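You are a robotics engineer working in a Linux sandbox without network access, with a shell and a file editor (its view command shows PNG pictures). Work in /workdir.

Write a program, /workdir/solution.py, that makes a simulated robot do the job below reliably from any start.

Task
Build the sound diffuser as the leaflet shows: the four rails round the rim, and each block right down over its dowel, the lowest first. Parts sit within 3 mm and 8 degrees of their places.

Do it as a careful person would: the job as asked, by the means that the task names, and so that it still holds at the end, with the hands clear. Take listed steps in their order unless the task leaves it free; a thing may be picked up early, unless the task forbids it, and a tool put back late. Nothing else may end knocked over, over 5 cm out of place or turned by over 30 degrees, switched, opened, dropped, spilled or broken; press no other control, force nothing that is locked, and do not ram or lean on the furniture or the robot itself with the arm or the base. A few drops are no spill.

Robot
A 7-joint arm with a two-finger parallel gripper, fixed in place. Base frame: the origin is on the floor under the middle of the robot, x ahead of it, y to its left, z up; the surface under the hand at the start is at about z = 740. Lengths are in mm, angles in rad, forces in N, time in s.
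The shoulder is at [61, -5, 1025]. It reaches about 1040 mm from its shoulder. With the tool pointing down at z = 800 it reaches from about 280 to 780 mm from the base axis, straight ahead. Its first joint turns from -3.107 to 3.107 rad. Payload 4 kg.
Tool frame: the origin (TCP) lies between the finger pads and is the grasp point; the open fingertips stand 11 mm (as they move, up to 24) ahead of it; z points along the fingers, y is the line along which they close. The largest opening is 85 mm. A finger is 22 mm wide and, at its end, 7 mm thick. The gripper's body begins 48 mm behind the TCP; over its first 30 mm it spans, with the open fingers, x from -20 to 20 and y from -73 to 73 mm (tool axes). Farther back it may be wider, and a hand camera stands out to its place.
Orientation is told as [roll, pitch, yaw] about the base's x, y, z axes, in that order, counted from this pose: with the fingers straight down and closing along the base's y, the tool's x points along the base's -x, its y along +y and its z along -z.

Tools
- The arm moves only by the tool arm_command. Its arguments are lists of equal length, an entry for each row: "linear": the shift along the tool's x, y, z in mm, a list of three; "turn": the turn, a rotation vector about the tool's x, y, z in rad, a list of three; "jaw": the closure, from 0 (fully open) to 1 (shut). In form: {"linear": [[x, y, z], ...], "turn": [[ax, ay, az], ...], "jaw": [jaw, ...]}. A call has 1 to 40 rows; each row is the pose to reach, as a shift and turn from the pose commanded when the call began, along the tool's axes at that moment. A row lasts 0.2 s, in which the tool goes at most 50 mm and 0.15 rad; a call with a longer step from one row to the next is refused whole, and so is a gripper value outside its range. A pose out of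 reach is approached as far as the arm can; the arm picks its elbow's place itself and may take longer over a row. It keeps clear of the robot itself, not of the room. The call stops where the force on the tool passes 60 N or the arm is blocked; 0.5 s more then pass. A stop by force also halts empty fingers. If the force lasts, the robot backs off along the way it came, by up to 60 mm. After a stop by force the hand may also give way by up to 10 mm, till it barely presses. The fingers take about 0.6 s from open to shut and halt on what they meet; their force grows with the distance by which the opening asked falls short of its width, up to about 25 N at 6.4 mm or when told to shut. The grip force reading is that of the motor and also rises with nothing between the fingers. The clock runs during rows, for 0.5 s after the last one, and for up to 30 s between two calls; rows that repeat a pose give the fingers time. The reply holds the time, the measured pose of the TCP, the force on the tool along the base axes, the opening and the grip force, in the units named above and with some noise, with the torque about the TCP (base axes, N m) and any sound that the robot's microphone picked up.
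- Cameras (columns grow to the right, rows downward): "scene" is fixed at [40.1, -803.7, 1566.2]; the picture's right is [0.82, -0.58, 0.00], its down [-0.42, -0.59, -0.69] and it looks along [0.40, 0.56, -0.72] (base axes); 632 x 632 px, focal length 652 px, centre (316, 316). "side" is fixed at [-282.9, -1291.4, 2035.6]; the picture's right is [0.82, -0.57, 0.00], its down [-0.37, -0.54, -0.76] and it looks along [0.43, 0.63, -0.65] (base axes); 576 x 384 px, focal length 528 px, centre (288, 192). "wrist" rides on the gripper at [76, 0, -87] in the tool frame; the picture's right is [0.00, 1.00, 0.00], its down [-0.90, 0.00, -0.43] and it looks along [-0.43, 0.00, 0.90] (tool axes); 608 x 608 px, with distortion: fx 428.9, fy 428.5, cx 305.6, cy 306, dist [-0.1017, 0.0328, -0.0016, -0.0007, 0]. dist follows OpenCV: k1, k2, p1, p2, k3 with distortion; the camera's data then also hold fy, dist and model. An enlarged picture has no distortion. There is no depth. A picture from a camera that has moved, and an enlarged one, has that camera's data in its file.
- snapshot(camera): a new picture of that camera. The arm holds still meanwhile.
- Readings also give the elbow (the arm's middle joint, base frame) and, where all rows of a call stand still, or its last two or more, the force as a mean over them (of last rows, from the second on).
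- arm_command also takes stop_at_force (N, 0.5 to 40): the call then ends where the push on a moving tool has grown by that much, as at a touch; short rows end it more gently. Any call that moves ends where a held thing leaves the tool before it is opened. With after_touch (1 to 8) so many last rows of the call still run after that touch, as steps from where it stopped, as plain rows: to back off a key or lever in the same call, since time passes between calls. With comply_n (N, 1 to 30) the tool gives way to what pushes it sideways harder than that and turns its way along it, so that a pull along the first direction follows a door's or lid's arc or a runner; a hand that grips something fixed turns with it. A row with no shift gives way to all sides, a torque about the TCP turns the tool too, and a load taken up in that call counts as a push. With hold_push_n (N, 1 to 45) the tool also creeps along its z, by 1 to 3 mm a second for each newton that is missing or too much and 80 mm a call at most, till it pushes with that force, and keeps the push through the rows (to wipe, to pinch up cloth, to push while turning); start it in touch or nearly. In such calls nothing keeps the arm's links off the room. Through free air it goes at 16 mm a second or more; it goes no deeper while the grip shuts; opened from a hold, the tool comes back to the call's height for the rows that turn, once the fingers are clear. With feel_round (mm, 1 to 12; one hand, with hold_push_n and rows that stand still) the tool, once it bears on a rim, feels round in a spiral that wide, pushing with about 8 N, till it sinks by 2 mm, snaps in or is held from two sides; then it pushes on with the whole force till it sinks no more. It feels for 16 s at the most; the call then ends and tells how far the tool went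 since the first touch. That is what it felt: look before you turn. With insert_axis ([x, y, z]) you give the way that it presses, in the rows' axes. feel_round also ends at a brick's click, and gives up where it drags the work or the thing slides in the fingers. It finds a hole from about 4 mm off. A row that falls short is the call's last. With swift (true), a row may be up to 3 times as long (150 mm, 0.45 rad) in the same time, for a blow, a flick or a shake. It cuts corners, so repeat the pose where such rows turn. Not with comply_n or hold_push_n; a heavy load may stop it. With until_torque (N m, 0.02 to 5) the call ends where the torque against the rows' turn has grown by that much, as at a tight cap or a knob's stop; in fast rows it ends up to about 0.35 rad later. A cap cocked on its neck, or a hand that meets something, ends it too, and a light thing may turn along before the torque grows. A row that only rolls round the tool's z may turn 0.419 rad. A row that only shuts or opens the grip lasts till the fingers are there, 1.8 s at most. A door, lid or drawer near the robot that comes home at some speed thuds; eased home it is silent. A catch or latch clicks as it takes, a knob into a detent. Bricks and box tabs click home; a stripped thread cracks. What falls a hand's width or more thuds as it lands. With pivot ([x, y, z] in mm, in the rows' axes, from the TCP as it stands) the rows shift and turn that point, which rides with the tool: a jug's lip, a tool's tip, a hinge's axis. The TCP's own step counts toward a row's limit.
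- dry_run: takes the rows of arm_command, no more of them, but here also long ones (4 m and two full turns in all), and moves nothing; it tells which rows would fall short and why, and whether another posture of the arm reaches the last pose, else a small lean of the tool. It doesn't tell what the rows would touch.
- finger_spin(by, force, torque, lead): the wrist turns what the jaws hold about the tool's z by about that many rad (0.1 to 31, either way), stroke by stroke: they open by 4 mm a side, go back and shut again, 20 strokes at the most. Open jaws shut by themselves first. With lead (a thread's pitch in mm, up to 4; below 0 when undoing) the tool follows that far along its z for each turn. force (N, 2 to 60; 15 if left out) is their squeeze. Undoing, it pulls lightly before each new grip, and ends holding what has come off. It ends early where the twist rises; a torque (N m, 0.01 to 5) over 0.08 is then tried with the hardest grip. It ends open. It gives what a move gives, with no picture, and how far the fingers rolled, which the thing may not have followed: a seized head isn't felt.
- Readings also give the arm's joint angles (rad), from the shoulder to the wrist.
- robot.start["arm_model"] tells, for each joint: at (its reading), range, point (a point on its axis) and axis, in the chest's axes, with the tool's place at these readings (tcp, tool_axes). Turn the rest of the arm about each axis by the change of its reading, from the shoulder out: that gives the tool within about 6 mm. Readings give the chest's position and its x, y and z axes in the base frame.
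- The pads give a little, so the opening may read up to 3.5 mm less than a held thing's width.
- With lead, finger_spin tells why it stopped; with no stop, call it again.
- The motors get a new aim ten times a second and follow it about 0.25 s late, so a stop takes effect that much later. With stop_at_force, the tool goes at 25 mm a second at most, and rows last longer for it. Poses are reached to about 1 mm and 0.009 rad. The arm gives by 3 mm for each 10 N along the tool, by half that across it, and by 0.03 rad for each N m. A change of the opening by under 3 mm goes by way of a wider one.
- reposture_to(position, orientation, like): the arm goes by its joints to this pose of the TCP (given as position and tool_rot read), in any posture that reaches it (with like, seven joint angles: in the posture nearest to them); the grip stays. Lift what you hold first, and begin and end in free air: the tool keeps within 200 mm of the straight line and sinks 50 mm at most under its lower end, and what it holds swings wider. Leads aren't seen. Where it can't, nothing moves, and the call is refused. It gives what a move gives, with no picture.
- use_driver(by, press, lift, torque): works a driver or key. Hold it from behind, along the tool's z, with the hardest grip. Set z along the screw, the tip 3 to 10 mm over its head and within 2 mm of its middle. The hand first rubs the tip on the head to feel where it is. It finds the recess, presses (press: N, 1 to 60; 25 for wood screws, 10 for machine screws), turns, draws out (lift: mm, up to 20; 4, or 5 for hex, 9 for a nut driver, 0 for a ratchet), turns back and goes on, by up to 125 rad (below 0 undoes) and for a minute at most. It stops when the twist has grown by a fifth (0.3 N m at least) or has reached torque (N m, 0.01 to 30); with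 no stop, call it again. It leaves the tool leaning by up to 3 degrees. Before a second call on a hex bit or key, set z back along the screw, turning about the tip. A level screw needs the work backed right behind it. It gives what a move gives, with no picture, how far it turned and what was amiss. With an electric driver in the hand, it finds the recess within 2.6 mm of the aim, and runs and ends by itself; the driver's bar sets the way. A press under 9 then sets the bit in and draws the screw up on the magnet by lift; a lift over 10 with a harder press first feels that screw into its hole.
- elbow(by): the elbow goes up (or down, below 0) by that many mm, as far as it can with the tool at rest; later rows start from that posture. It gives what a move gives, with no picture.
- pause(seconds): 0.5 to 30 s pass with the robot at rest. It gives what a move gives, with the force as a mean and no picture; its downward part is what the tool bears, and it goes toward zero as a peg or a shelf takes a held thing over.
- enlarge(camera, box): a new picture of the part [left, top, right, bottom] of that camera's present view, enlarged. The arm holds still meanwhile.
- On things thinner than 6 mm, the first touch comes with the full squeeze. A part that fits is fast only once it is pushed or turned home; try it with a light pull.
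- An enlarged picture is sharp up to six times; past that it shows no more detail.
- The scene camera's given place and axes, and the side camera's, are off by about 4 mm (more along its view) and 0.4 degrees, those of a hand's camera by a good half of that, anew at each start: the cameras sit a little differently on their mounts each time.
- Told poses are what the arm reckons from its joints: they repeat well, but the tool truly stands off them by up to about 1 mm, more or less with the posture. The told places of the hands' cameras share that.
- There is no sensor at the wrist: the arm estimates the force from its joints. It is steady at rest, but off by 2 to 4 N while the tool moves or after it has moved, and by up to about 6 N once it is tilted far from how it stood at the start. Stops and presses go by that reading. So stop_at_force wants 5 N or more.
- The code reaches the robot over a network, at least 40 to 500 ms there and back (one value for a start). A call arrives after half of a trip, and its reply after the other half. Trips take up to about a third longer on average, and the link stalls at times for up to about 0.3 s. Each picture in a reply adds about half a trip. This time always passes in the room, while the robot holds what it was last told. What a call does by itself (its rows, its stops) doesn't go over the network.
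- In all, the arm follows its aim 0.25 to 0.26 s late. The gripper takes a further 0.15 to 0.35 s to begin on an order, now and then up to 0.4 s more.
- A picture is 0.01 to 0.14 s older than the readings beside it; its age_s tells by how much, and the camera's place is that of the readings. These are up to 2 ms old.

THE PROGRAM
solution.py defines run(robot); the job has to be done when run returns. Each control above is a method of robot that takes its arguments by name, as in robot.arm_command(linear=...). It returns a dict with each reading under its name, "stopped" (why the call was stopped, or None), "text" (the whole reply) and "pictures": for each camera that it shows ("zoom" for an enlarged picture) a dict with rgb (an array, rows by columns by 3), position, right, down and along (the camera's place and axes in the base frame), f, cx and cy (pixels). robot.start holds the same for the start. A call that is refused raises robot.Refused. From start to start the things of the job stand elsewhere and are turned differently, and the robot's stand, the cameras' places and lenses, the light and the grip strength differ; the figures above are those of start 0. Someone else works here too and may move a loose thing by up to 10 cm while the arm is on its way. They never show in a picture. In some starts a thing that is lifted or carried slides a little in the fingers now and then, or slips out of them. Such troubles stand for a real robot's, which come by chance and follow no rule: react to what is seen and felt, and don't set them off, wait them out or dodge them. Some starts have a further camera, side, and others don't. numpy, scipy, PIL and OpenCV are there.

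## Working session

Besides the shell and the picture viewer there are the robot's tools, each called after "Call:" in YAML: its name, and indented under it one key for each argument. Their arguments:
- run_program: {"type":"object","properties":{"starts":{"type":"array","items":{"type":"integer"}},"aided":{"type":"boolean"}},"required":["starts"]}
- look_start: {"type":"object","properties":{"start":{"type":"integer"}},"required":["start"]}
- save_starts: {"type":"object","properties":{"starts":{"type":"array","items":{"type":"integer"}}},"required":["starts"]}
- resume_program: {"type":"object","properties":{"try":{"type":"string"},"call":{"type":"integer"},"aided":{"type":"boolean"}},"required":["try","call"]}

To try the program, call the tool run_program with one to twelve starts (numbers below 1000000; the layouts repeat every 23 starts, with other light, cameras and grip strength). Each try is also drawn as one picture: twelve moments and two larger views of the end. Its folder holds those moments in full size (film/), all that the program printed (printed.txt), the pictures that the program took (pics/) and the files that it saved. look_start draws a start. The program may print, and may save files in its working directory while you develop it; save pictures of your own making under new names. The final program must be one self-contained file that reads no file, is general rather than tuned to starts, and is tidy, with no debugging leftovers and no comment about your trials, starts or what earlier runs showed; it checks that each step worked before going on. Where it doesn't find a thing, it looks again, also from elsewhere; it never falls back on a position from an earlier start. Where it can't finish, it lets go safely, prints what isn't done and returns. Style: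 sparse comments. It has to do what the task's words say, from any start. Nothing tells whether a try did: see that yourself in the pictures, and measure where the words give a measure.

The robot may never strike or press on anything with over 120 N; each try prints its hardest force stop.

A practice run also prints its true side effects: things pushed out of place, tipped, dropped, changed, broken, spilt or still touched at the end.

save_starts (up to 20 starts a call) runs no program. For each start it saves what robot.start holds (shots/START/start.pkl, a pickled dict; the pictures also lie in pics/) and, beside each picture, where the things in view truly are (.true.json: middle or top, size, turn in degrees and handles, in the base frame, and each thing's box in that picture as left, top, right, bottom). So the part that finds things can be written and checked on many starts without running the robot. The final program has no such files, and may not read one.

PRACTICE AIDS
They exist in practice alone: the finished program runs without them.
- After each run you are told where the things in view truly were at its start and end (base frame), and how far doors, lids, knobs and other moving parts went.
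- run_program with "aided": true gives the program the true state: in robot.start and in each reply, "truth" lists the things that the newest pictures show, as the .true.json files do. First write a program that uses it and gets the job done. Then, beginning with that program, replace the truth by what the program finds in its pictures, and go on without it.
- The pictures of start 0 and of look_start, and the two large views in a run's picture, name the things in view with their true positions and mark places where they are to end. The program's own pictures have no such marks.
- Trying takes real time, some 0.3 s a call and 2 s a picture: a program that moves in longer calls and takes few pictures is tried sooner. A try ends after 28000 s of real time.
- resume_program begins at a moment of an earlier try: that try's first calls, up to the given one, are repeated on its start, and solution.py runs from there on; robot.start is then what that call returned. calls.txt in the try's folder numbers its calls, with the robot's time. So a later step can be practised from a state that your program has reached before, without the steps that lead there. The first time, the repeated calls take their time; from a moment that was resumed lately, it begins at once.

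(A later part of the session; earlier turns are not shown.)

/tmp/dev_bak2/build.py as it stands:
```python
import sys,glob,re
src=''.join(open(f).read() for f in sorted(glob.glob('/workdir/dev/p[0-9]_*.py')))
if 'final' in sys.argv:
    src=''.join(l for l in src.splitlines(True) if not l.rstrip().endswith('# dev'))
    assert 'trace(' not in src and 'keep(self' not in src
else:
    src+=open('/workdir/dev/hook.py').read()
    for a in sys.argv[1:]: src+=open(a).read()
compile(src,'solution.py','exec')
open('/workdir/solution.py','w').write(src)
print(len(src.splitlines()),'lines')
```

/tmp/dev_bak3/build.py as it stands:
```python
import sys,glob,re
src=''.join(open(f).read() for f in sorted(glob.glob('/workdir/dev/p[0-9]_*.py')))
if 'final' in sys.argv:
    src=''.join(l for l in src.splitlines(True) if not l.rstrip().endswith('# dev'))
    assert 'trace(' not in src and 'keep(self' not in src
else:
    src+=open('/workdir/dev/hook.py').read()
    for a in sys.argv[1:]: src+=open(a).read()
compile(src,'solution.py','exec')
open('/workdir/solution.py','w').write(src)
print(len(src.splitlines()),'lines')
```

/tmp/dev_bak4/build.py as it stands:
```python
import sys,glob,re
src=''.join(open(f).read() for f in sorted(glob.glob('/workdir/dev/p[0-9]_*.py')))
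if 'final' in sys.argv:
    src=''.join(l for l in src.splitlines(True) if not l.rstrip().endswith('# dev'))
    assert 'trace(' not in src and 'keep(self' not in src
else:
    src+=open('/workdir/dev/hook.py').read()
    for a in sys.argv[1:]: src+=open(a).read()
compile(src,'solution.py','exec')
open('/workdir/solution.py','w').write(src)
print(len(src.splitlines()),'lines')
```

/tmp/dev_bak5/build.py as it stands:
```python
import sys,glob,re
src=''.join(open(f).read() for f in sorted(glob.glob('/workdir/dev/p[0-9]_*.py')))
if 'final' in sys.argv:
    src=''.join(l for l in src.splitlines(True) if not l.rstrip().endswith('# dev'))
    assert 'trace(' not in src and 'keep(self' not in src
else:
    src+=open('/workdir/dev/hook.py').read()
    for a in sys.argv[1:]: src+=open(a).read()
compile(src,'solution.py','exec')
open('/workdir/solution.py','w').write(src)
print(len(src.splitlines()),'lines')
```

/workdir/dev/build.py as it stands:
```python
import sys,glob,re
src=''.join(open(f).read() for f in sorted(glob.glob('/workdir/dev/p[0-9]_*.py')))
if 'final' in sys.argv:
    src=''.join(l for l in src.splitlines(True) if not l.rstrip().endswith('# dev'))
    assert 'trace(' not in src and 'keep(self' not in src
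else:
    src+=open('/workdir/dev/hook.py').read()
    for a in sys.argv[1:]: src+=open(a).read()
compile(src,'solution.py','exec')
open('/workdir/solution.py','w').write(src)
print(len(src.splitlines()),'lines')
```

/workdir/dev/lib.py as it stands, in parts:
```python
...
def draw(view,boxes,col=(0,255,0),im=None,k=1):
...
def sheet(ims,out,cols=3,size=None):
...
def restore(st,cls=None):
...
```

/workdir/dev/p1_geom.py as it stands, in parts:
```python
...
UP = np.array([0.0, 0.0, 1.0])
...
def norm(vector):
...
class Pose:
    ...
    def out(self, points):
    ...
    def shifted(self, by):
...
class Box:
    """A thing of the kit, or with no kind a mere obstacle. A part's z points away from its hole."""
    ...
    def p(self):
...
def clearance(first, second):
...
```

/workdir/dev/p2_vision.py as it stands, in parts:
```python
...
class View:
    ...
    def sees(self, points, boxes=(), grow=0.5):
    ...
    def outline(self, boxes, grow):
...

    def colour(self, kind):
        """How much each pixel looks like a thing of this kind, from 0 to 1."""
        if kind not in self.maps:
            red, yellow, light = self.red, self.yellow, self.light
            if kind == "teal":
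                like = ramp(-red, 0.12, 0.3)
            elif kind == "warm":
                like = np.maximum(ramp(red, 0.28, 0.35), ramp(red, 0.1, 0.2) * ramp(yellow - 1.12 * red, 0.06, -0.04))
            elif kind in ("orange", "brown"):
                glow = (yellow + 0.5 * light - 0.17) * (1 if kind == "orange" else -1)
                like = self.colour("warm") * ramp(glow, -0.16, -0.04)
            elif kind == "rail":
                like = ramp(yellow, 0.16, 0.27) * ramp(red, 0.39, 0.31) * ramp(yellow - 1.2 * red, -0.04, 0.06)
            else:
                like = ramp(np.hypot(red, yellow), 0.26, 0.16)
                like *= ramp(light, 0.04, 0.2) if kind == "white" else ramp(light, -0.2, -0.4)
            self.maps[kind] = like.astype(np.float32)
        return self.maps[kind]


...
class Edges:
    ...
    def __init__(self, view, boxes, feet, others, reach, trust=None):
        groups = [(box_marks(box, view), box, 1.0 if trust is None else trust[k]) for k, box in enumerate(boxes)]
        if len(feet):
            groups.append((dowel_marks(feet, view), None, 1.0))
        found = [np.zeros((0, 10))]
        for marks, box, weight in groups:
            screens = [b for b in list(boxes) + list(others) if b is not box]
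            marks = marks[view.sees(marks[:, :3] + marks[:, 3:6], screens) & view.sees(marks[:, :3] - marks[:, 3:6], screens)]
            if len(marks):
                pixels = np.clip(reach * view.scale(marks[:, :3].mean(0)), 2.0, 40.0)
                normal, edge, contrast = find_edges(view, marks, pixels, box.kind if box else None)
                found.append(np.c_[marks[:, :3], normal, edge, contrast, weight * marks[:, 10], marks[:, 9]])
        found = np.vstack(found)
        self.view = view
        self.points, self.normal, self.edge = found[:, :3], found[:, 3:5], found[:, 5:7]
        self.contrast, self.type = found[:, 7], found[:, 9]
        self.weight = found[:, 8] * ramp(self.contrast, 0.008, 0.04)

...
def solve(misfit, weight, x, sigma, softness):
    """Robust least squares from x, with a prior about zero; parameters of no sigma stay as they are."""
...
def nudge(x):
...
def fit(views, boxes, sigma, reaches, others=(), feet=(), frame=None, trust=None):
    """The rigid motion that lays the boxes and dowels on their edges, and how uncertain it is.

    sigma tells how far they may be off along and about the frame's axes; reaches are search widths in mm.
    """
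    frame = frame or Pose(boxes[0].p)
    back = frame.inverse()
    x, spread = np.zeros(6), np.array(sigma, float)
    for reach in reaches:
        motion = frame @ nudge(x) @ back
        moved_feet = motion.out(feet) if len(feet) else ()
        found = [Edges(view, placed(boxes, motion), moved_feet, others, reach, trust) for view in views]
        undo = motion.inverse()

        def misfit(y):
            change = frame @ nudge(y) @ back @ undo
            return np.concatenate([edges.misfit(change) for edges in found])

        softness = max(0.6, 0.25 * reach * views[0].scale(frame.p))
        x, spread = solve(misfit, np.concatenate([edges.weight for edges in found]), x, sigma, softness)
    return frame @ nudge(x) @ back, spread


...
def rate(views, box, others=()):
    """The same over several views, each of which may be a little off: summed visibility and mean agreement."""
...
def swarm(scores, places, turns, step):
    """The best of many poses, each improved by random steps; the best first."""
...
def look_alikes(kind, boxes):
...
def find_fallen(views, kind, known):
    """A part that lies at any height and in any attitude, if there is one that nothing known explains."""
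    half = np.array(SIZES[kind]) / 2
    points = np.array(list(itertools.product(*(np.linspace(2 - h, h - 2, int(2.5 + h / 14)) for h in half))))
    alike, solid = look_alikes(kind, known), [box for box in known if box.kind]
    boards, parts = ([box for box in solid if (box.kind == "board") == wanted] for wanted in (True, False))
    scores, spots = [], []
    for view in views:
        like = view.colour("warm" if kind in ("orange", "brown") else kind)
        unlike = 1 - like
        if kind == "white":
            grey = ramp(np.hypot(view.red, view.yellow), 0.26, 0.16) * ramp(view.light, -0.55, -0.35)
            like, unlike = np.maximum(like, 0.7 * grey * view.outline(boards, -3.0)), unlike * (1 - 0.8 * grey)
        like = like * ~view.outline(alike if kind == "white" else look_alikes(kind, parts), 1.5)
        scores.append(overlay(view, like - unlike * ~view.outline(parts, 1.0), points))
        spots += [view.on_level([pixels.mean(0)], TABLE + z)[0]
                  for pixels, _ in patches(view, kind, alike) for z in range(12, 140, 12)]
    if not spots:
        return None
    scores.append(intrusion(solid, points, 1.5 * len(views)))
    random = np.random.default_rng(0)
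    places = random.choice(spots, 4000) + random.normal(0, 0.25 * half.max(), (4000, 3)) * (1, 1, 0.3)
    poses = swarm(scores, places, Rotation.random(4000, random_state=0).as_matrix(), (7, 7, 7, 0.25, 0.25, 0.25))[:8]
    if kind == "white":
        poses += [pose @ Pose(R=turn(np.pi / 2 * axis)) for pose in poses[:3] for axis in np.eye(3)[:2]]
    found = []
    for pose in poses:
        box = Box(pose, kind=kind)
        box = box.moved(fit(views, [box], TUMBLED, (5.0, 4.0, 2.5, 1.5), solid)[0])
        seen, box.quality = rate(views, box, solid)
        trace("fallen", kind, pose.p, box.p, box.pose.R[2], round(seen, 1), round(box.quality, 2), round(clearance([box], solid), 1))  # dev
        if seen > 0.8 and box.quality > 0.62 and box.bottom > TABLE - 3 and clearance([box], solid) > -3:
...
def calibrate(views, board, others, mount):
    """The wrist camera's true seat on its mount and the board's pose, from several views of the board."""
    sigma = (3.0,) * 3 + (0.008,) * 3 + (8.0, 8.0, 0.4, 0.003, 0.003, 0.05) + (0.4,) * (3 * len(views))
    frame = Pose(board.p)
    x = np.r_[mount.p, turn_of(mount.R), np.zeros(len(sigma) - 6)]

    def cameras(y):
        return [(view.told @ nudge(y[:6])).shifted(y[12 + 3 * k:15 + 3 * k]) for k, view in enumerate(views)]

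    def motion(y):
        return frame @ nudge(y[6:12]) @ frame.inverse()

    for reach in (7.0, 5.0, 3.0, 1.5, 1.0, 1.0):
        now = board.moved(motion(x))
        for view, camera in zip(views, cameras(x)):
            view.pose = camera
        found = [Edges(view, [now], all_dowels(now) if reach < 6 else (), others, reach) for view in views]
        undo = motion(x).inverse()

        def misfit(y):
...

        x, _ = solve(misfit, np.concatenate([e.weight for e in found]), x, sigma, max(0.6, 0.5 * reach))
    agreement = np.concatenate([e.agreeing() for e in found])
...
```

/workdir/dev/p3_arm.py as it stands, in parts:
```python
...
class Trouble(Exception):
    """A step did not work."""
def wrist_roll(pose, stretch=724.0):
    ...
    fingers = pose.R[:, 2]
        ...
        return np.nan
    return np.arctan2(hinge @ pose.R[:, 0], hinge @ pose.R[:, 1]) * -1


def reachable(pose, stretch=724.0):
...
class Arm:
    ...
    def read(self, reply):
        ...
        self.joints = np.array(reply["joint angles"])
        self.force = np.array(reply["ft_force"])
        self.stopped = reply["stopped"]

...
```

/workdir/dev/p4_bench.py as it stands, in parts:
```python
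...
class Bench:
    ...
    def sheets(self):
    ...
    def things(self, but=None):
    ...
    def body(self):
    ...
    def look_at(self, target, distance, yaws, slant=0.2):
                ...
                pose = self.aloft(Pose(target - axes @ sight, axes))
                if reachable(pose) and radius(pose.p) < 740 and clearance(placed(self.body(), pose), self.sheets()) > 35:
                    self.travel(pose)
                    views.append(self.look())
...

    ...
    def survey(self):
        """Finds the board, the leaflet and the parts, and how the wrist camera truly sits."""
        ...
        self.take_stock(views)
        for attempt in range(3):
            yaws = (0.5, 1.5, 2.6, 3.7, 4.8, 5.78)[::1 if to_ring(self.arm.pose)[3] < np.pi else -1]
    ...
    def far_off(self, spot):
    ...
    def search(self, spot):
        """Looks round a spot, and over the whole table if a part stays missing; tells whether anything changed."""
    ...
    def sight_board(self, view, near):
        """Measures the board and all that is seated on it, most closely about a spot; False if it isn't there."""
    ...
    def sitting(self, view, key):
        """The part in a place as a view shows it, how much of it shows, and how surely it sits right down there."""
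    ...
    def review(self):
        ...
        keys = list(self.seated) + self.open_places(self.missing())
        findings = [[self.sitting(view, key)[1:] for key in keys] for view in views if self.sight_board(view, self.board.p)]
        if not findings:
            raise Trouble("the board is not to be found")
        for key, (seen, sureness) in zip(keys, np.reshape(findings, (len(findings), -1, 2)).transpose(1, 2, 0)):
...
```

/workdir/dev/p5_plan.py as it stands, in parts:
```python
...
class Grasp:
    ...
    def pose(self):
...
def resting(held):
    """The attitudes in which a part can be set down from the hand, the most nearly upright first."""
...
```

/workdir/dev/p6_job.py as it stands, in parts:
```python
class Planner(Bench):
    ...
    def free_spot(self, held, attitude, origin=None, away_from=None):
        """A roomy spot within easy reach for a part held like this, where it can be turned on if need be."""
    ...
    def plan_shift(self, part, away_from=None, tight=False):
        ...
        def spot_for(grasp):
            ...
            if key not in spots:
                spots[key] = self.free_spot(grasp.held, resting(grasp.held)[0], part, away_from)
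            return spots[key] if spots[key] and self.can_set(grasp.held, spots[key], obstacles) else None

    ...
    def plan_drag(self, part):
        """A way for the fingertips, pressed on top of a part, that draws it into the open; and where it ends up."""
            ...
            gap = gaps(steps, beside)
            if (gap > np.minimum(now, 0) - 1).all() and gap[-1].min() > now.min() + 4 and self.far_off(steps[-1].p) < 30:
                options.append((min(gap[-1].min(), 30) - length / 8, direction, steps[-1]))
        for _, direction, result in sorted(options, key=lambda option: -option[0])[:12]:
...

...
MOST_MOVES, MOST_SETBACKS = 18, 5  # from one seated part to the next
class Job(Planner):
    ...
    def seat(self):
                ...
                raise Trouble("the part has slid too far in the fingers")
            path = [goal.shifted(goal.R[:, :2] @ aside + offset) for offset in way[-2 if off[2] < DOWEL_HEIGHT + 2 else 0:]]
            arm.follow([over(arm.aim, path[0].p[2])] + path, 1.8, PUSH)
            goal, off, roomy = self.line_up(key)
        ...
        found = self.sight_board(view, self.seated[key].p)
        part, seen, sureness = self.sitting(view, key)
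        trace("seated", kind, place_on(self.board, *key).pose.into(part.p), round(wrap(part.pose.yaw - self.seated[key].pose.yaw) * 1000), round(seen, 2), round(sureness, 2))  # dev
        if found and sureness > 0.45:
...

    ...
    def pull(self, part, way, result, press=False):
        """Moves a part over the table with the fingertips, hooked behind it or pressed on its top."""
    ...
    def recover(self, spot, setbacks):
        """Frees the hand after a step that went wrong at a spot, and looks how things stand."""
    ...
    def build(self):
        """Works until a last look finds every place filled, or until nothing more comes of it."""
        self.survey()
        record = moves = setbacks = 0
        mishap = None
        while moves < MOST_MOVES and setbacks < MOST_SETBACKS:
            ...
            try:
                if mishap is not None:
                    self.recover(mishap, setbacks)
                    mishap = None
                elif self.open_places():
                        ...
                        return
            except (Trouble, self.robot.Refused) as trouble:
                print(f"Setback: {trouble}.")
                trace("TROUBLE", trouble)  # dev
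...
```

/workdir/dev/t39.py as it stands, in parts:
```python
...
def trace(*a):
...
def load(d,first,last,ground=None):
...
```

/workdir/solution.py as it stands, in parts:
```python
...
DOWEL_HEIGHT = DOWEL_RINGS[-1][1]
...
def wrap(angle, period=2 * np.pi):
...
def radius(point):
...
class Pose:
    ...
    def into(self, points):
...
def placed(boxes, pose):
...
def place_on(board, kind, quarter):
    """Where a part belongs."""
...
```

```bash
cd /workdir; cat >> dev/t39.py <<'E'
    sed=sed if 0 else None
    _,_,K=load('020_start49',200,200)
    last=restore(K[-1])[0]; br=[p for p in last.loose if p.kind=='brown' and norm(p.p-b.board.p)<150]
    print([(p.p,p.pose.R,rate(views,p,b.things()),clearance([p],b.things())) for p in br])
    sheet([draw(v,br) for v in views],'view/m1.png',2,608)
E
python3 dev/t39.py 49 | tail -5; sed -n 299,400p dev/p2_vision.py | head -75
```

```text
False (array([755.97,  -0.39, 839.89,   3.22,   0.02,  -0.25]), array([-8.91,  0.  , 49.22]), np.float64(1.25), np.float64(50.00000000000004), array([0., 0., 1.]))
True (array([755.97,  -0.39, 843.89,   3.22,   0.02,  -0.25]), array([-9.9 ,  0.  , 53.09]), np.float64(-1.5833333333333335), np.float64(43.00000000000004), array([0., 0., 1.]))
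[(array([633.09, -87.46, 816.37]), array([[-0.7 ,  0.71, -0.05],
       [ 0.01, -0.06, -1.  ],
       [-0.71, -0.7 ,  0.04]]), (3.999999999999999, 0.9151398567516746), -0.6860779384704259)]
            u, v = np.meshgrid(*(np.linspace(2.5 - box.half[k], box.half[k] - 2.5, int(3 + box.half[k] / 8))
                                 for k in (i, j)))
            face = np.zeros((u.size, 3))
            face[:, a], face[:, i], face[:, j] = np.sign(local[a]) * box.half[a], u.ravel(), v.ravel()
            points.append(box.pose.out(face))
            shares.append(np.full(u.size, box.half[i] * box.half[j] * (abs(local[a]) - box.half[a]) / u.size))
            upward.append(np.full(u.size, np.sign(local[a]) * box.pose.R[2, a] > 0.6))
    shares = np.concatenate(shares)
    return np.vstack(points), shares / max(shares.sum(), 1e-9), np.concatenate(upward)


def visible(view, box, others=()):
    points, shares, _ = face_points(box, view.eye)
    return float(shares[view.sees(points, others)].sum())


def likeness(view, box, others=()):
    """How well the colour agrees where the view shows the box."""
    points, shares, upward = face_points(box, view.eye)
    seen = view.sees(points, others)
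    if not seen.any():
        return 0.0
    pixels = view.project(points[seen])
    like = sample(view.colour(box.kind), pixels)
    if box.kind == "white":
        like = sample(ramp(np.hypot(view.red, view.yellow), 0.45, 0.25), pixels)
    elif box.kind in ("orange", "brown"):
        warm = sample(view.colour("warm"), pixels)
        like = np.where(upward[seen], 0.5 * (like + warm), warm)
    return float(np.average(like, weights=shares[seen] + 1e-9))


def judge(view, box, others=()):
    """How much of the box the view could show, and how well colour and edges agree with it there."""
    points, shares, _ = face_points(box, view.eye)
    seen = view.sees(points, others)
    if shares[seen].sum() < 0.1:
        return 0.0, 0.0
    edges = Edges(view, [box], (), others, 1.5)
    agreeing = edges.agreeing()
    if box.kind == "white" and len(agreeing):
        level = np.percentile(sample(view.light, view.project(points[seen])), 70)
        beyond = sample(view.light, edges.edge + 4 * edges.normal)
        agreeing &= ((edges.type == CREASE) | (beyond < level - 0.12)) & (level > -0.25)
    weight = np.where(edges.type == CREASE, 0.4, 1.0)
    return float(shares[seen].sum()), likeness(view, box, others) ** 2 * float(weight @ agreeing / (weight.sum() + 1))


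def rate(views, box, others=()):
    """The same over several views, each of which may be a little off: summed visibility and mean agreement."""
    results = [(0.0, 0.0)]
    for view in views:
        if visible(view, box, others) > 0.2:
            slack = (1.2, 1.2, 0.0, 0.0, 0.0, 0.008)
            results.append(judge(view, box.moved(fit([view], [box], slack, (2.5,), others)[0]), others))
    seen, agreement = np.array(results).T
    return float(seen.sum()), float((seen ** 2) @ agreement / max((seen ** 2).sum(), 1e-9))


# ---------------------------------------------------------------- finding things

FLAT = (8.0, 8.0, 0.0, 0.0, 0.0, 0.15)
TUMBLED = (5.0, 5.0, 5.0, 0.2, 0.2, 0.2)


def narrow_parts(image, pixels):
    """What is left of an image when everything wider than so many pixels is taken away."""
    small = cv2.resize(image, None, fx=0.25, fy=0.25, interpolation=cv2.INTER_AREA)
    disc = cv2.getStructuringElement(cv2.MORPH_ELLIPSE, (int(pixels / 8) * 2 + 1,) * 2)
    wide = cv2.dilate(cv2.morphologyEx(small, cv2.MORPH_OPEN, disc), np.ones((3, 3)))
    return image - cv2.resize(wide, image.shape[::-1])


def patches(view, kind, explained):
    """Pixels of each patch of the kind's colour that the explained boxes don't account for."""
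```

View /workdir/view/m1.png

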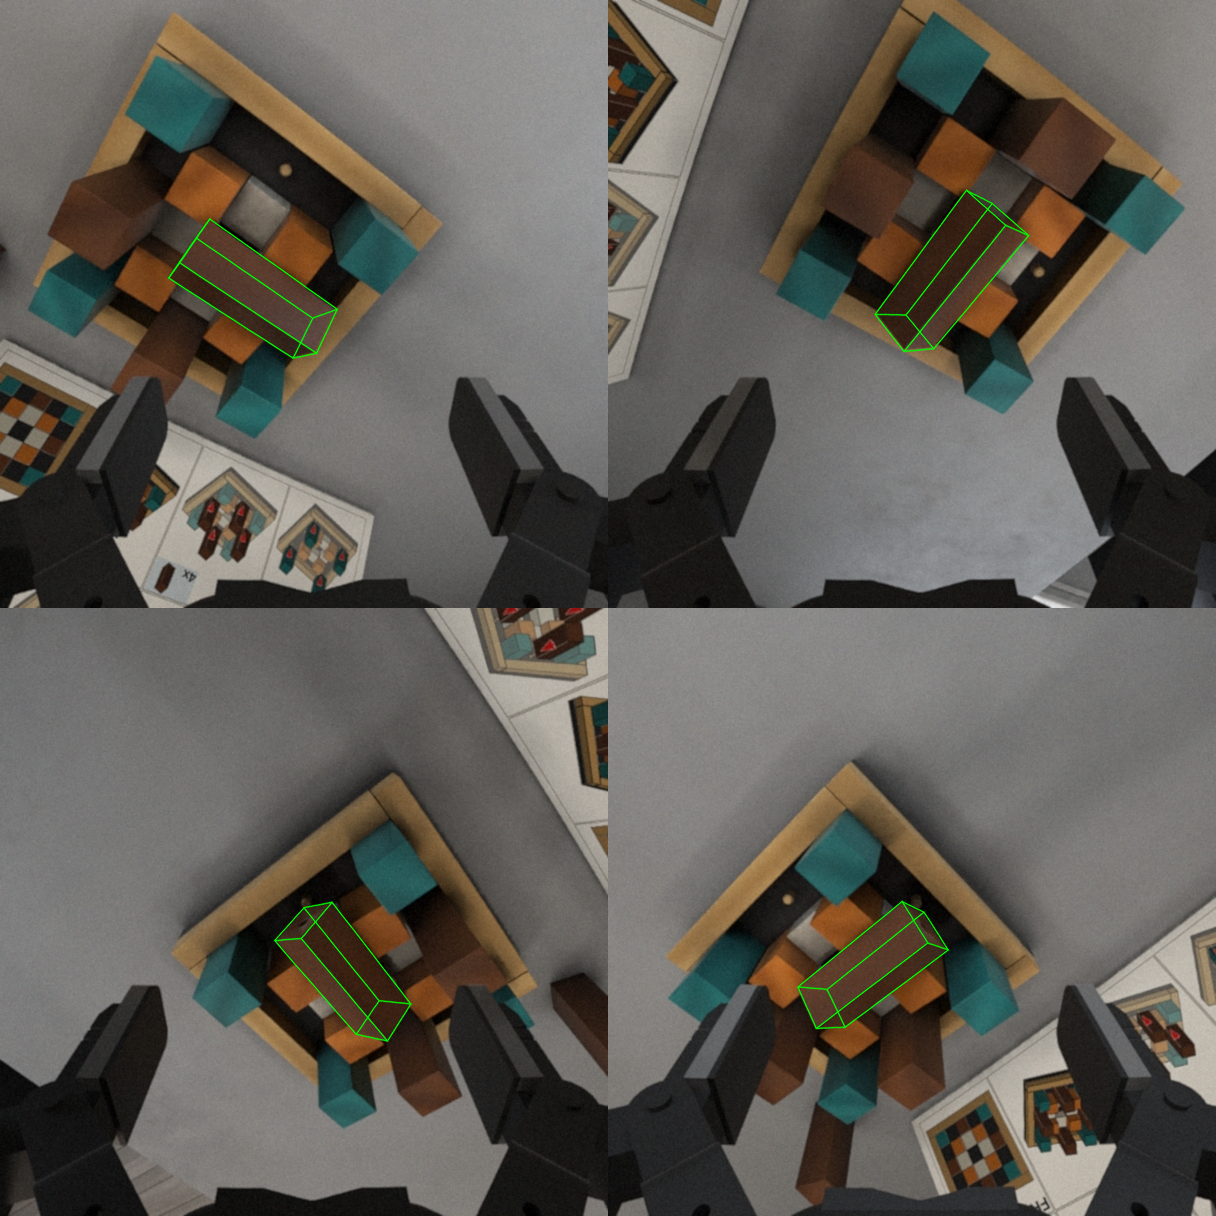

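```bash
cd /workdir; python3 - <<'E'
p='/workdir/dev/p2_vision.py'
s=open(p).read()
s=s.replace("""        like = like * ~view.outline(alike if kind == "white" else look_alikes(kind, parts), 1.5)
""","""        like = like * ~view.outline(alike if kind == "white" else look_alikes(kind, parts), 1.5)
        if kind == "brown":
            like = np.maximum(like, view.colour(kind) * view.top_of("orange", parts))
""")
s=s.replace('''    def colour(self, kind):''','''    def top_of(self, kind, boxes):
        """Where the top faces of the upright boxes of a kind would show."""
        lids = [Box(box.pose.shifted(box.half[2] * UP), box.half * (1.8, 1.8, 0)) for box in boxes
                if box.kind == kind and box.upright]
        return self.outline(lids, 0.0) & ~self.outline([box for box in boxes if box.kind == "brown"], 1.5)

    def colour(self, kind):''')
open(p,'w').write(s)
E
python3 dev/t39.py 49 | cut -c1-200 | head -14; grep -ln "find_fallen" dev/t*.py
```

```text
18 ['brown']
fallen brown [632.76 -86.3  803.9 ] [632.94 -83.68 802.23] [-0.85  0.09  0.52] 3.6 0.4 -10.8
fallen brown [633.47 -87.14 803.92] [632.81 -84.37 802.34] [-0.84 -0.16 -0.52] 3.7 0.44 -11.2
fallen brown [633.81 -86.72 804.2 ] [632.5  -83.93 802.9 ] [-0.84  0.13  0.52] 3.6 0.45 -10.6
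fallen brown [632.92 -86.88 804.44] [632.75 -83.78 802.36] [-0.85  0.07  0.52] 3.6 0.48 -10.1
fallen brown [634.2  -87.33 804.17] [633.23 -83.56 802.85] [-0.13  0.85 -0.52] 3.6 0.49 -10.5
fallen brown [633.53 -88.06 804.08] [633.04 -86.7  802.46] [-0.83  0.09  0.55] 3.6 0.42 -9.6
fallen brown [633.8  -86.79 804.49] [632.9  -84.56 802.84] [-0.12 -0.84  0.53] 3.6 0.48 -10.3
fallen brown [636.39 -86.66 816.16] [633.46 -88.2  816.19] [ 0.7   0.71 -0.03] 4.0 0.91 -1.1
fallen found brown [633.46 -88.2  816.19] [ 0.7  -0.71  0.03]
True []
brown [633.46 -88.2  816.19] [ 0.7  -0.71  0.03] [-0.63 26.08 65.76]
False None
True None
dev/t18.py
dev/t19.py
dev/t20.py
dev/t30.py
```

```bash
cd /workdir; python3 - <<'E'
p='/workdir/dev/p2_vision.py'
s=open(p).read()
s=s.replace("""        if kind == "brown":
            like = np.maximum(like, view.colour(kind) * view.top_of("orange", parts))
""","")
i=s.index("    def top_of("); j=s.index("    def colour(self")
s=s[:i]+s[j:]
s=s.replace("""    poses = swarm(scores, places, Rotation.random(4000, random_state=0).as_matrix(), (7, 7, 7, 0.25, 0.25, 0.25))[:8]
""","""    poses, shapes = [], []
    for pose in swarm(scores, places, Rotation.random(4000, random_state=0).as_matrix(), (7, 7, 7, 0.25, 0.25, 0.25)):
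        corners = pose.out(Box.SIGNS * half)
        if len(poses) < 10 and sum(norm(corners[:, None] - other).min(1).max() < 6 for other in shapes) < 3:
            poses.append(pose)
            shapes.append(corners)
""")
open(p,'w').write(s)
E
python3 dev/t39.py 49 | cut -c1-200 | head -14; cat dev/t30.py | head -30
```

```text
18 ['brown']
fallen brown [632.66 -86.27 803.66] [632.56 -84.18 802.79] [ 0.14 -0.84 -0.52] 3.6 0.47 -10.6
fallen brown [632.18 -86.4  803.91] [632.6  -83.81 802.6 ] [ 0.85  0.1  -0.52] 3.6 0.41 -10.5
fallen brown [632.38 -85.89 804.1 ] [632.74 -84.12 802.47] [-0.85  0.14  0.51] 3.6 0.51 -10.7
fallen brown [632.3  -85.41 805.84] [631.36 -83.54 803.95] [-0.86 -0.02 -0.51] 3.7 0.42 -7.6
fallen brown [633.26 -84.34 803.52] [634.   -85.98 805.36] [ 0.08 -0.91 -0.41] 3.7 0.53 -4.3
fallen brown [633.6  -83.59 803.01] [634.57 -84.02 803.56] [ 0.94 -0.04  0.35] 3.7 0.5 -4.7
fallen brown [633.2  -82.65 803.08] [632.57 -82.11 804.73] [ 0.04 -0.95  0.32] 3.8 0.5 -3.9
fallen brown [635.29 -88.2  809.87] [634.25 -87.26 810.97] [-0.48  0.8   0.37] 3.9 0.41 -7.1
fallen brown [635.93 -87.41 810.77] [633.01 -87.13 810.7 ] [ 0.87 -0.44 -0.24] 3.9 0.55 -7.1
fallen brown [635.75 -86.66 810.41] [633.09 -87.3  811.1 ] [-0.46 -0.86 -0.22] 4.0 0.58 -6.8
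False ['brown']
brown [ 762.04 -289.81  790.  ] [0. 0. 1.] [ 131.5  -173.29   40.13]
False (array([755.97,  -0.39, 839.89,   3.22,   0.02,  -0.25]), array([-8.91,  0.  , 49.22]), np.float64(1.25), np.float64(50.00000000000004), array([0., 0., 1.]))
exec(open('/workdir/dev/lib.py').read())
def trace(*a): print(*a)
K=kept('/workdir/runs/'+sys.argv[1]); idx=list(map(int,sys.argv[3:])); kind=sys.argv[2]
b,_=restore(K[idx[-1]]); views=[restore(K[i])[1] for i in idx]
t=time.time(); part=find_fallen(views,kind,b.things()); print(part and part.p,time.time()-t)
ims=[]
for v in views:
    im=draw(v,b.assembly()+b.sheets(),(0,255,0),k=2)
    if part: im=draw(v,[part],(255,0,255),im,k=2)
    c=v.project(part.p if part else np.array([765,-68,783.]))*2; x,y=np.clip(c-300,0,616).astype(int)
    ims.append(im[y:y+600,x:x+600])
sheet(ims,'/workdir/view/m1.png',2,600)
if part:
    part.pose=oriented(views,part,b.things()); b.loose.append(part); print(part.pose.R[2], clearance([part],b.sheets()))
    b.outline=cv2.convexHull(np.float32(np.vstack([x.corners() for x in restore(dict(K[17],picture=None))[0].things() if x.kind])[:,:2]))
    sh=b.plan_shift(part); print(sh and (to_ring(sh[0].pose),sh[0].cost,sh[1].p,sh[1].pose.R[2]))
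```

```bash
cd /workdir; python3 - <<'E'
p='/workdir/dev/p2_vision.py'
s=open(p).read()
s=s.replace("""        like = like * ~view.outline(alike if kind == "white" else look_alikes(kind, parts), 1.5)
""","""        like = like * ~view.outline(alike if kind == "white" else look_alikes(kind, parts), 1.5)
        if kind == "brown":
            lids = [Box(box.pose.shifted(25 * UP), (31, 31, 0)) for box in parts if box.kind == "orange" and box.upright]
            like = np.maximum(like, view.colour(kind) * view.outline(lids, 0.0)
                              * ~view.outline([box for box in parts if box.kind == kind], 1.5))
""")
open(p,'w').write(s)
E
python3 dev/t39.py 49 | cut -c1-200 | head -14; grep -n "fallen found" runs/0*/trace.txt | cut -c1-150
```

```text
18 ['brown']
fallen brown [632.78 -86.66 804.07] [633.02 -83.63 802.09] [-0.85  0.07  0.52] 3.6 0.44 -10.8
fallen brown [632.76 -86.3  803.9 ] [632.94 -83.68 802.23] [-0.85  0.09  0.52] 3.6 0.4 -10.8
fallen brown [633.39 -86.82 803.95] [632.75 -83.96 802.77] [-0.84  0.16  0.52] 3.6 0.45 -11.0
fallen brown [633.8  -86.79 804.49] [632.9  -84.56 802.84] [-0.12 -0.84  0.53] 3.6 0.48 -10.3
fallen brown [636.58 -86.37 816.6 ] [633.72 -88.24 816.15] [ 0.72  0.69 -0.03] 4.0 0.88 -1.5
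fallen brown [636.28 -86.95 815.83] [633.46 -88.2  816.18] [-0.7   0.71  0.03] 4.0 0.91 -1.1
fallen brown [636.97 -87.37 816.03] [633.48 -88.21 816.17] [ 0.7   0.71 -0.03] 4.0 0.91 -1.2
fallen brown [635.55 -89.39 810.02] [634.58 -86.91 807.41] [ 0.75 -0.49 -0.45] 3.9 0.48 -7.8
fallen brown [635.87 -88.75 809.06] [634.33 -86.73 806.54] [ 0.61 -0.72  0.34] 3.9 0.47 -7.1
fallen brown [635.98 -88.81 809.64] [635.39 -85.63 806.67] [-0.67  0.62 -0.41] 3.9 0.45 -8.6
fallen found brown [633.48 -88.21 816.17] [ 0.7  -0.71  0.03]
True []
brown [633.48 -88.21 816.17] [ 0.7  -0.71  0.03] [-0.62 26.07 65.75]
runs/016_start45/trace.txt:209:  310 fallen found rail [620.4  173.14 750.04] [ 0.   -1.    0.01]
runs/016_start45/trace.txt:452:  643 fallen found white [523.3  -66.35 778.6 ] [ 0.42  0.   -0.91]
runs/016_start45/trace.txt:706:  960 fallen found orange [499.2   -1.94 797.54] [ 0.11  0.55 -0.83]
runs/016_start45/trace.txt:1253: 1710 fallen found brown [ 678.69 -230.34  757.52] [1.   0.   0.01]
runs/016_start48/trace.txt:104:  150 fallen found rail [ 530.98 -438.13  767.43] [-0.16 -0.05  0.99]
runs/016_start48/trace.txt:599:  832 fallen found orange [577.15 -97.88 783.02] [ 0.   -0.97 -0.25]
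runs/019_start50/trace.txt:309:  419 fallen found white [514.7   54.46 778.98] [-0.    0.49  0.87]
runs/020_start49/trace.txt:736: 1216 fallen found teal [ 695.96 -187.64  801.87] [-0.09  0.19  0.98]
runs/020_start49/trace.txt:1415: 2062 fallen found brown [633.48 -88.   816.37] [-0.71 -0.7   0.04]
```

```bash
cd /workdir; cat > dev/x_drag.py <<'E'

def _restore2(self, _r=_restore):
    self.recover = lambda *a: None
    _r(self)
    self.search(np.array([600.0, 0.0, 750.0]))
    rail = [p for p in self.loose if p.kind == "rail"][0]
    for part in (rail, min((p for p in self.loose if p.kind == "white"), key=lambda p: norm(p.p - self.board.p))):
        drag = self.plan_drag(part)
        trace("DRAG plan", part.kind, part.p, drag and drag[1].p)
        if drag:
            self.pull(part, *drag, press=True)
            trace("DRAG result", [(p.kind, p.p.round(1)) for p in self.loose if p.kind == part.kind])
    raise Trouble("test over")
Job.survey = _restore2
E
python3 dev/build.py dev/x_resume.py dev/x_drag.py
```

```text
2173 lines
```

Call:
resume_program:
  try: "020_start52"
  call: 149

```text
start 52: the program ran to its end; ended at 429 s after 28 calls; force stops 0; side effects: none; picture: runs/022_start52/film.png
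truly, at the start (base frame, mm): dowel board middle [613.0, -131.0, 755.0], turned -88.0 degrees; frame rail middle [502.0, -633.0, 751.0], turned -136.0 degrees; frame rail middle [702.0, -540.0, 751.0], turned 0.0 degrees; frame rail middle [534.0, 256.0, 751.0], turned 3.0 degrees; frame rail middle [504.0, 310.0, 751.0], turned 8.0 degrees; white block middle [443.0, -291.0, 752.0], turned -82.0 degrees; white block middle [582.0, -357.0, 752.0], turned -109.0 degrees; white block middle [450.0, -88.0, 752.0], turned 26.0 degrees; white block middle [439.0, -381.0, 752.0], turned -71.0 degrees; orange block middle [597.0, 172.0, 765.0], turned -93.0 degrees; orange block middle [601.0, -280.0, 765.0], turned -97.0 degrees; orange block middle [650.0, 72.0, 765.0], turned -101.0 degrees; orange block middle [474.0, 50.0, 765.0], turned 55.0 degrees; teal block middle [638.0, -362.0, 777.0], turned -89.0 degrees; teal block middle [556.0, 41.0, 777.0], turned -51.0 degrees; teal block middle [625.0, -453.0, 777.0], turned -111.0 degrees
truly, at the end (base frame, mm): dowel board middle [613.0, -131.0, 755.0], turned -88.0 degrees; frame rail middle [602.0, -1.0, 751.0], turned 177.0 degrees; frame rail middle [515.0, -144.0, 771.0], turned 92.0 degrees; frame rail middle [711.0, -118.0, 771.0], turned 92.0 degrees; frame rail middle [625.0, -228.0, 771.0], turned 2.0 degrees; white block middle [443.0, -291.0, 752.0], turned -82.0 degrees; white block middle [582.0, -357.0, 752.0], turned -109.0 degrees; white block middle [444.0, -77.0, 752.0], turned 26.0 degrees; white block middle [439.0, -381.0, 752.0], turned -71.0 degrees; orange block middle [597.0, 172.0, 765.0], turned -93.0 degrees; orange block middle [601.0, -280.0, 765.0], turned -97.0 degrees;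 orange block middle [650.0, 72.0, 765.0], turned -101.0 degrees; orange block middle [474.0, 50.0, 765.0], turned 55.0 degrees; teal block middle [638.0, -362.0, 777.0], turned -89.0 degrees; teal block middle [556.0, 41.0, 777.0], turned -51.0 degrees; teal block middle [625.0, -453.0, 777.0], turned -111.0 degrees
Stopped: test over.
Not seated: 1 x rail, 4 x white, 4 x orange, 4 x teal, 4 x brown.
```

```bash
cd /workdir; grep -v "picture\|hole" runs/022_start52/trace.txt | cut -c1-240 | sed -n 8,40p
```

```text
   30 DRAG plan rail [601.55  -1.42 751.  ] None
   31 DRAG plan white [449.7  -87.26 752.5 ] [443.7  -76.87 752.5 ]
   31 pull True [449.7  -87.26 752.5 ] [443.7  -76.87 752.5 ] [399.35  -0.22 791.42   3.81   0.     0.  ] [391.33  -0.2  791.42   3.79   0.     0.  ]
   34   elbow [ 0.28  0.53  0.58  1.43 -0.3   1.26 -2.12]
   38   move 392.1 27 [449.7  -87.26 864.93] miss [-0.57 -0.    0.35] [ 1.19  3.16 -6.13] F [-1.5  2.9  0.2] 85.2 0.1 [-0.3  0.5 -0.1  1.9  0.1  0.8  0.6] {} 
   40 part 0.94
   42   move 395.3 3 [449.36 -87.24 865.17] miss [ 0.1  -0.    0.33] [-0.36 -1.11  3.98] F [0.1 3.3 1.3] 4.4 0.0 [-0.3  0.5 -0.1  1.9  0.1  0.8  0.6] {} 
   45   move 399.4 16 [449.65 -87.74 791.42] miss [-0.49 -0.21 -0.13] [1.13 3.1  0.82] F [ 1.   0.7 -0.5] 4.8 0.1 [-0.3  0.6 -0.1  2.   0.1  0.5  0.6] {'stop_at_force': 7.0} 
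   48   move 402.5 11 [443.65 -77.34 791.42] miss [ 2.31 -1.8  -2.33] [-3.45 -3.54  0.81] F [ 2.3 -0.6  7.4] 3.2 0.2 [-0.3  0.6 -0.1  2.   0.1  0.5  0.5] {'hold_push_n': 8.0} 
   49   move 404.6 6 [445.95 -79.14 814.43] miss [-2.2   2.4  -3.13] [3.64 3.97 0.  ] F [ 0.   1.  -2.2] 4.4 0.1 [-0.3  0.6 -0.1  2.   0.1  0.6  0.5] {} 
   51   move 406.2 4 [444.79 -77.88 878.43] miss [-1.34  0.43 -1.34] [ 1.72 -2.52  0.  ] F [ 1.7 -0.6  1. ] 85.2 0.2 [-0.3  0.4 -0.1  1.9  0.1  0.8  0.6] {} 
   54   move 410.8 18 [407.61 -33.13 981.16] miss [-0.66  0.39 -1.36] [ 0.55 -3.16 -2.01] F [-1.5  1.5 -1.2] 85.2 0.1 [-0.6  0.2 -0.6  1.9  0.1  1.1  2.2] {} 
   57   elbow [-0.59  0.22 -0.59  1.88  0.14  1.08  2.21]
   61   move 416.5 15 [484.78 -37.78 981.16] miss [ 0.19  0.84 -0.97] [-1.74  5.53 -3.09] F [ 0.7  2.6 -1.2] 85.2 0.1 [-0.3  0.4 -0.3  1.6  0.1  1.2  0.7] {} 
   68   move 421.6 18 [ 467.42 -128.38  981.16] miss [1.04 0.04 0.34] [3.09 4.05 1.91] F [ 0.2 -0.4  0. ] 85.2 0.0 [-0.2  0.3  0.2  1.7 -0.1  1.2 -0.8] {} 
   74   move 426.3 15 [ 394.   -104.17  981.16] miss [-0.35 -0.74 -0.18] [ 1.24 -1.12  3.03] F [ 2.5  1.  -2.2] 85.2 0.1 [ 0.1  0.2  0.4  1.9 -0.1  1.1 -2.2] {} 
   77 DRAG result [('white', array([ 442.5, -290.6,  752.5])), ('white', array([ 580.5, -356.8,  752.5])), ('white', array([ 440.2, -380.5,  752.5])), ('white', array([444. , -77.2, 752.5]))]
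   77 Stopped test over
   78   move 429.1 1 [ 393.87 -104.46  981.1 ] miss [-0.   -0.43 -0.21] [2.65 0.16 2.2 ] F [ 1.5  1.1 -0.8] 85.2 0.1 [ 0.1  0.2  0.4  1.9 -0.1  1.1 -2.2] {} 
```

```bash
cd /workdir; python3 dev/build.py final; awk 'length>120{print FILENAME": "FNR": "length}' solution.py; grep -n "#" solution.py | grep -v "^[0-9]*:# ---" | cut -c1-170; python3 - <<'E'
import ast,re
src=open('/workdir/solution.py').read(); tree=ast.parse(src)
names=[n.id for n in ast.walk(tree) if isinstance(n,ast.Name) and isinstance(n.ctx,ast.Load)]+[n.attr for n in ast.walk(tree) if isinstance(n,ast.Attribute) and isinstance(n.ctx,ast.Load)]
for n in ast.walk(tree):
    if isinstance(n,(ast.FunctionDef,ast.ClassDef)) and n.name not in names and not n.name.startswith('__'): print('unused def',n.name)
    if isinstance(n,ast.Attribute) and isinstance(n.ctx,ast.Store) and n.attr not in names: print('unused attr',n.attr,n.lineno)
    if isinstance(n,ast.FunctionDef):
        loads={x.id for x in ast.walk(n) if isinstance(x,ast.Name) and isinstance(x.ctx,ast.Load)}
        for x in ast.walk(n):
            if isinstance(x,ast.Name) and isinstance(x.ctx,ast.Store) and x.id not in loads and x.id!='_': print('unused local',n.name,x.id,x.lineno)
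            if isinstance(x,ast.arg) and x.arg not in loads and x.arg!='self': print('unused arg',n.name,x.arg)
for n in tree.body:
    if isinstance(n,ast.Assign):
        for x in ast.walk(n):
            if isinstance(x,ast.Name) and isinstance(x.ctx,ast.Store) and x.id not in names: print('unused const',x.id)
E
grep -n "fit(" solution.py | grep -v "\[0\]\|misfit\|def fit" ; grep -n "spread" solution.py
```

```text
2090 lines
solution.py: 511: 126
solution.py: 848: 121
solution.py: 1233: 121
solution.py: 1442: 124
solution.py: 1774: 121
solution.py: 1951: 124
23:ROUNDING = 0.8  # of all edges
26:# One place of each kind on the board; quarter turns of the board give the other three.
35:DOWEL_RINGS = ((4.0, 0.0), (4.0, 9.5), (2.7, 11.0))  # radius and height
419:BLOOM = 0.3  # pixels by which white spreads over black
436:            # A face seen nearly edge on brings two edges too close together to tell apart.
761:    # Tall things hide low ones, so they are settled first.
1055:        self.bias = np.zeros(6)  # from the readings to the pose that goes with the wrist camera's told place
1074:        self.doubt = np.ones(2)  # of the aim's place and turn, in variances of a reading
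1142:ALL_ROUND, IN_BETWEEN = (0.7, 2.2, 4.1, 5.6), (0.45, 1.5, 3.1, 4.8)  # yaws of the hand
1166:        self.held = None  # in the tool frame
1168:        self.seated = {}  # by kind and quarter
1169:        self.ground = None  # the part of the table where things stood
1170:        self.airspace = None  # where no wall can be
1399:        # Edges repeat all over the board, so each search is a narrow one, from a start of its own.
1406:            shaded = (edges.type == BRIGHT_RIM) & (edges.points[:, 2] < self.board.top + 3)  # the dowels' feet
1440:        covered = bool(self.missing())  # a lost part may lie on top of seated ones
1455:ROOM, TIGHT_ROOM = 2.5, 0.4  # the least gap between the hand and anything else: as a rule, and if nothing else will do
1456:PAD = 9.0  # from a fingertip to where it bears
1457:HOOK = 5.0  # the opening for pulling with the fingertips
1644:        self.mishaps = []  # poses of the hand at which a step failed
1812:TOUCH, PRESS, PUSH = 7.0, 8.0, 14.0  # N
1813:RETRIES = ((0, 0), (0, 0), (0.8, 0), (-0.8, 0), (0, 0.8), (0, -0.8), (1, 1), (-1, -1), (1, -1), (-1, 1))  # tool x, y
1814:MOST_MOVES, MOST_SETBACKS = 18, 5  # from one seated part to the next
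1820:        self.checked = False  # whether a search has just borne out what is known
1821:        self.target = None  # the pose that the hand is making for
unused def run
unused local survey attempt 1274
unused local seat seen 1962
unused local set_down attempt 1974
unused attr force 1064
1402:            motion = fit([view], placed(self.assembly(), start), ON_TABLE, (1.6, 1.0, 0.8), screens,
419:BLOOM = 0.3  # pixels by which white spreads over black
555:    spread = np.zeros(len(x))
556:    spread[free] = np.sqrt(np.diag(np.linalg.inv(normal))) * sigma[free]
557:    return x, spread
571:    x, spread = np.zeros(6), np.array(sigma, float)
583:        x, spread = solve(misfit, np.concatenate([edges.weight for edges in found]), x, sigma, softness)
584:    return frame @ nudge(x) @ back, spread
588:    """Points spread over the faces that look at the eye, their share of the view, and which face upward."""
```

```bash
cd /workdir; python3 - <<'E'
import re
def edit(f,pairs):
    p='/workdir/dev/'+f; s=open(p).read()
    for a,b in pairs:
        assert s.count(a)==1,(f,a,s.count(a)); s=s.replace(a,b)
    open(p,'w').write(s)
# fit no longer returns a spread
for f in ('p2_vision.py','p4_bench.py','p5_plan.py','p6_job.py'):
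    p='/workdir/dev/'+f; s=open(p).read(); out='';pos=0
    for m in re.finditer(r'(?<![\w.])(?<!def )fit\(',s):
        depth=0
        for j in range(m.end()-1,len(s)):
            depth+={'(':1,')':-1}.get(s[j],0)
            if depth==0: break
        assert s[j+1:j+4]=='[0]',(f,s[m.start():j+5])
        out+=s[pos:j+1]; pos=j+4
    open(p,'w').write(out+s[pos:])
edit('p2_vision.py',[
("""    spread = np.zeros(len(x))
    spread[free] = np.sqrt(np.diag(np.linalg.inv(normal))) * sigma[free]
    return x, spread
""","    return x\n"),
("    x, spread = np.zeros(6), np.array(sigma, float)\n","    x = np.zeros(6)\n"),
("x, spread = solve(","x = solve("),
("x, _ = solve(","x = solve("),
("return frame @ nudge(x) @ back, spread","return frame @ nudge(x) @ back"),
("on their edges, and how uncertain it is.","on their edges."),
("""            marks = marks[view.sees(marks[:, :3] + marks[:, 3:6], screens) & view.sees(marks[:, :3] - marks[:, 3:6], screens)]
""","""            middles, spans = marks[:, :3], marks[:, 3:6]
            marks = marks[view.sees(middles + spans, screens) & view.sees(middles - spans, screens)]
"""),
("""            lids = [Box(box.pose.shifted(25 * UP), (31, 31, 0)) for box in parts if box.kind == "orange" and box.upright]
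            like = np.maximum(like, view.colour(kind) * view.outline(lids, 0.0)
                              * ~view.outline([box for box in parts if box.kind == kind], 1.5))
""","""            shown = view.outline(orange_tops, -1.5) & ~view.outline([box for box in parts if box.kind == kind], 1.5)
            like = np.maximum(like, view.colour(kind) * shown)
"""),
("""    scores, spots = [], []
    for view in views:
        like = view.colour("warm\"""","""    orange_tops = [Box(box.pose.shifted(box.half[2] * UP), box.half * (2, 2, 0))
                   for box in parts if box.kind == "orange" and box.upright]
    scores, spots = [], []
    for view in views:
        like = view.colour("warm\""""),
])
edit('p3_arm.py',[
("""        self.force = np.array(reply["ft_force"])
""","""        self.force = np.array(reply["ft_force"])  # dev
"""),
("""    return np.arctan2(hinge @ pose.R[:, 0], hinge @ pose.R[:, 1]) * -1""","""    return -np.arctan2(hinge @ pose.R[:, 0], hinge @ pose.R[:, 1])"""),
])
edit('p4_bench.py',[
("for attempt in range(3):","for _ in range(3):"),
("""                if reachable(pose) and radius(pose.p) < 740 and clearance(placed(self.body(), pose), self.sheets()) > 35:
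""","""                room = clearance(placed(self.body(), pose), self.sheets())
                if reachable(pose) and radius(pose.p) < 740 and room > 35:
"""),
("""        findings = [[self.sitting(view, key)[1:] for key in keys] for view in views if self.sight_board(view, self.board.p)]
""","""        findings = [[self.sitting(view, key)[1:] for key in keys]
                    for view in views if self.sight_board(view, self.board.p)]
"""),
])
edit('p6_job.py',[
("for attempt in range(3):","for _ in range(3):"),
("part, seen, sureness = self.sitting(view, key)\n        trace(\"seated\", kind, place_on(self.board, *key).pose.into(part.p), round(wrap(part.pose.yaw - self.seated[key].pose.yaw) * 1000), round(seen, 2),",
 "part, _, sureness = self.sitting(view, key)\n        trace(\"seated\", kind, place_on(self.board, *key).pose.into(part.p), round(wrap(part.pose.yaw - self.seated[key].pose.yaw) * 1000), round(_, 2),"),
("""            if (gap > np.minimum(now, 0) - 1).all() and gap[-1].min() > now.min() + 4 and self.far_off(steps[-1].p) < 30:
""","""            freer = (gap > np.minimum(now, 0) - 1).all() and gap[-1].min() > now.min() + 4
            if freer and self.far_off(steps[-1].p) < 30:
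"""),
("""            path = [goal.shifted(goal.R[:, :2] @ aside + offset) for offset in way[-2 if off[2] < DOWEL_HEIGHT + 2 else 0:]]
""","""            rest = way[-2:] if off[2] < DOWEL_HEIGHT + 2 else way
            path = [goal.shifted(goal.R[:, :2] @ aside + offset) for offset in rest]
"""),
("""                spots[key] = self.free_spot(grasp.held, resting(grasp.held)[0], part, away_from)
""","""                attitudes = resting(grasp.held)
                spots[key] = attitudes and self.free_spot(grasp.held, attitudes[0], part, away_from)
"""),
("""        self.survey()
        record = moves = setbacks = 0
""","""        record = moves = setbacks = 0
"""),
("""                if mishap is not None:
                    self.recover(mishap, setbacks)
""","""                if not self.ground:
                    self.survey()
                    mishap = None
                elif mishap is not None:
                    self.recover(mishap, setbacks)
"""),
("""            except (Trouble, self.robot.Refused) as trouble:
                print(f"Setback""","""            except (Trouble, self.robot.Refused, *MISCALCULATIONS) as trouble:
                print(f"Setback"""),
("""MOST_MOVES, MOST_SETBACKS = 18, 5  # from one seated part to the next
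""","""MOST_MOVES, MOST_SETBACKS = 18, 5  # from one seated part to the next
MISCALCULATIONS = (ValueError, IndexError, cv2.error)  # from a picture that nothing can be made of
"""),
])
E
python3 dev/build.py final; awk 'length>120{print FILENAME": "FNR": "length}' solution.py; python3 dev/t39.py 49 | cut -c1-200 | grep -i "found\|True"; python3 dev/t39.py 52 | tail -1; python3 dev/t7.py 6; sed -n '/^def run/,$p' solution.py; sed -n '/def build/,/def withdraw/p' solution.py
```

```text
2097 lines
fallen found brown [633.48 -88.21 816.17] [ 0.7  -0.71  0.03]
True []
True None
True []
6 15 edge: path 154 goals 112 r36/-5/c5.0 [PULL 772>742 d54 a-23 tilt16] o22/-6/c2.4
def run(robot):
    job = Job(robot)
    try:
        job.build()
    except (Trouble, robot.Refused) as trouble:
        print(f"Stopped: {trouble}.")
    finally:
        job.withdraw()
    wanted = [f"{len(job.open_places([kind]))} x {kind}" for kind in STEPS if job.open_places([kind])]
    print("Not seated: " + ", ".join(wanted) + "." if wanted else "All 20 parts are seated.")
    def build(self):
        """Works until a last look finds every place filled, or until nothing more comes of it."""
        record = moves = setbacks = 0
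        mishap = None
        while moves < MOST_MOVES and setbacks < MOST_SETBACKS:
            moves += 1
            try:
                if not self.ground:
                    self.survey()
                    mishap = None
                elif mishap is not None:
                    self.recover(mishap, setbacks)
                    mishap = None
                elif self.open_places():
                    self.advance()
                else:
                    self.review()
                    if not self.open_places():
                        return
            except (Trouble, self.robot.Refused, *MISCALCULATIONS) as trouble:
                print(f"Setback: {trouble}.")
                setbacks += 1
                mishap = self.arm.pose.p if mishap is None else mishap
                self.mishaps += [self.target] if self.target else []
            if len(self.seated) > record:
                record, moves, setbacks = len(self.seated), 0, 0
        raise Trouble("nothing more comes of it")

    def withdraw(self):
```

```bash
cd /workdir; sed -i 's/print(f"Setback: {trouble}.")/print(f"Setback with {len(self.seated)} parts seated: {trouble}.")/; s/except (Trouble, robot.Refused) as trouble:/except Trouble as trouble:/' dev/p6_job.py; python3 dev/build.py final; cp solution.py /tmp/final_v1.py; rm -rf /tmp/dev_v1; cp -r dev /tmp/dev_v1; md5sum solution.py
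```

```text
2097 lines
fba6be32141b750b5c842df150302624  solution.py
```

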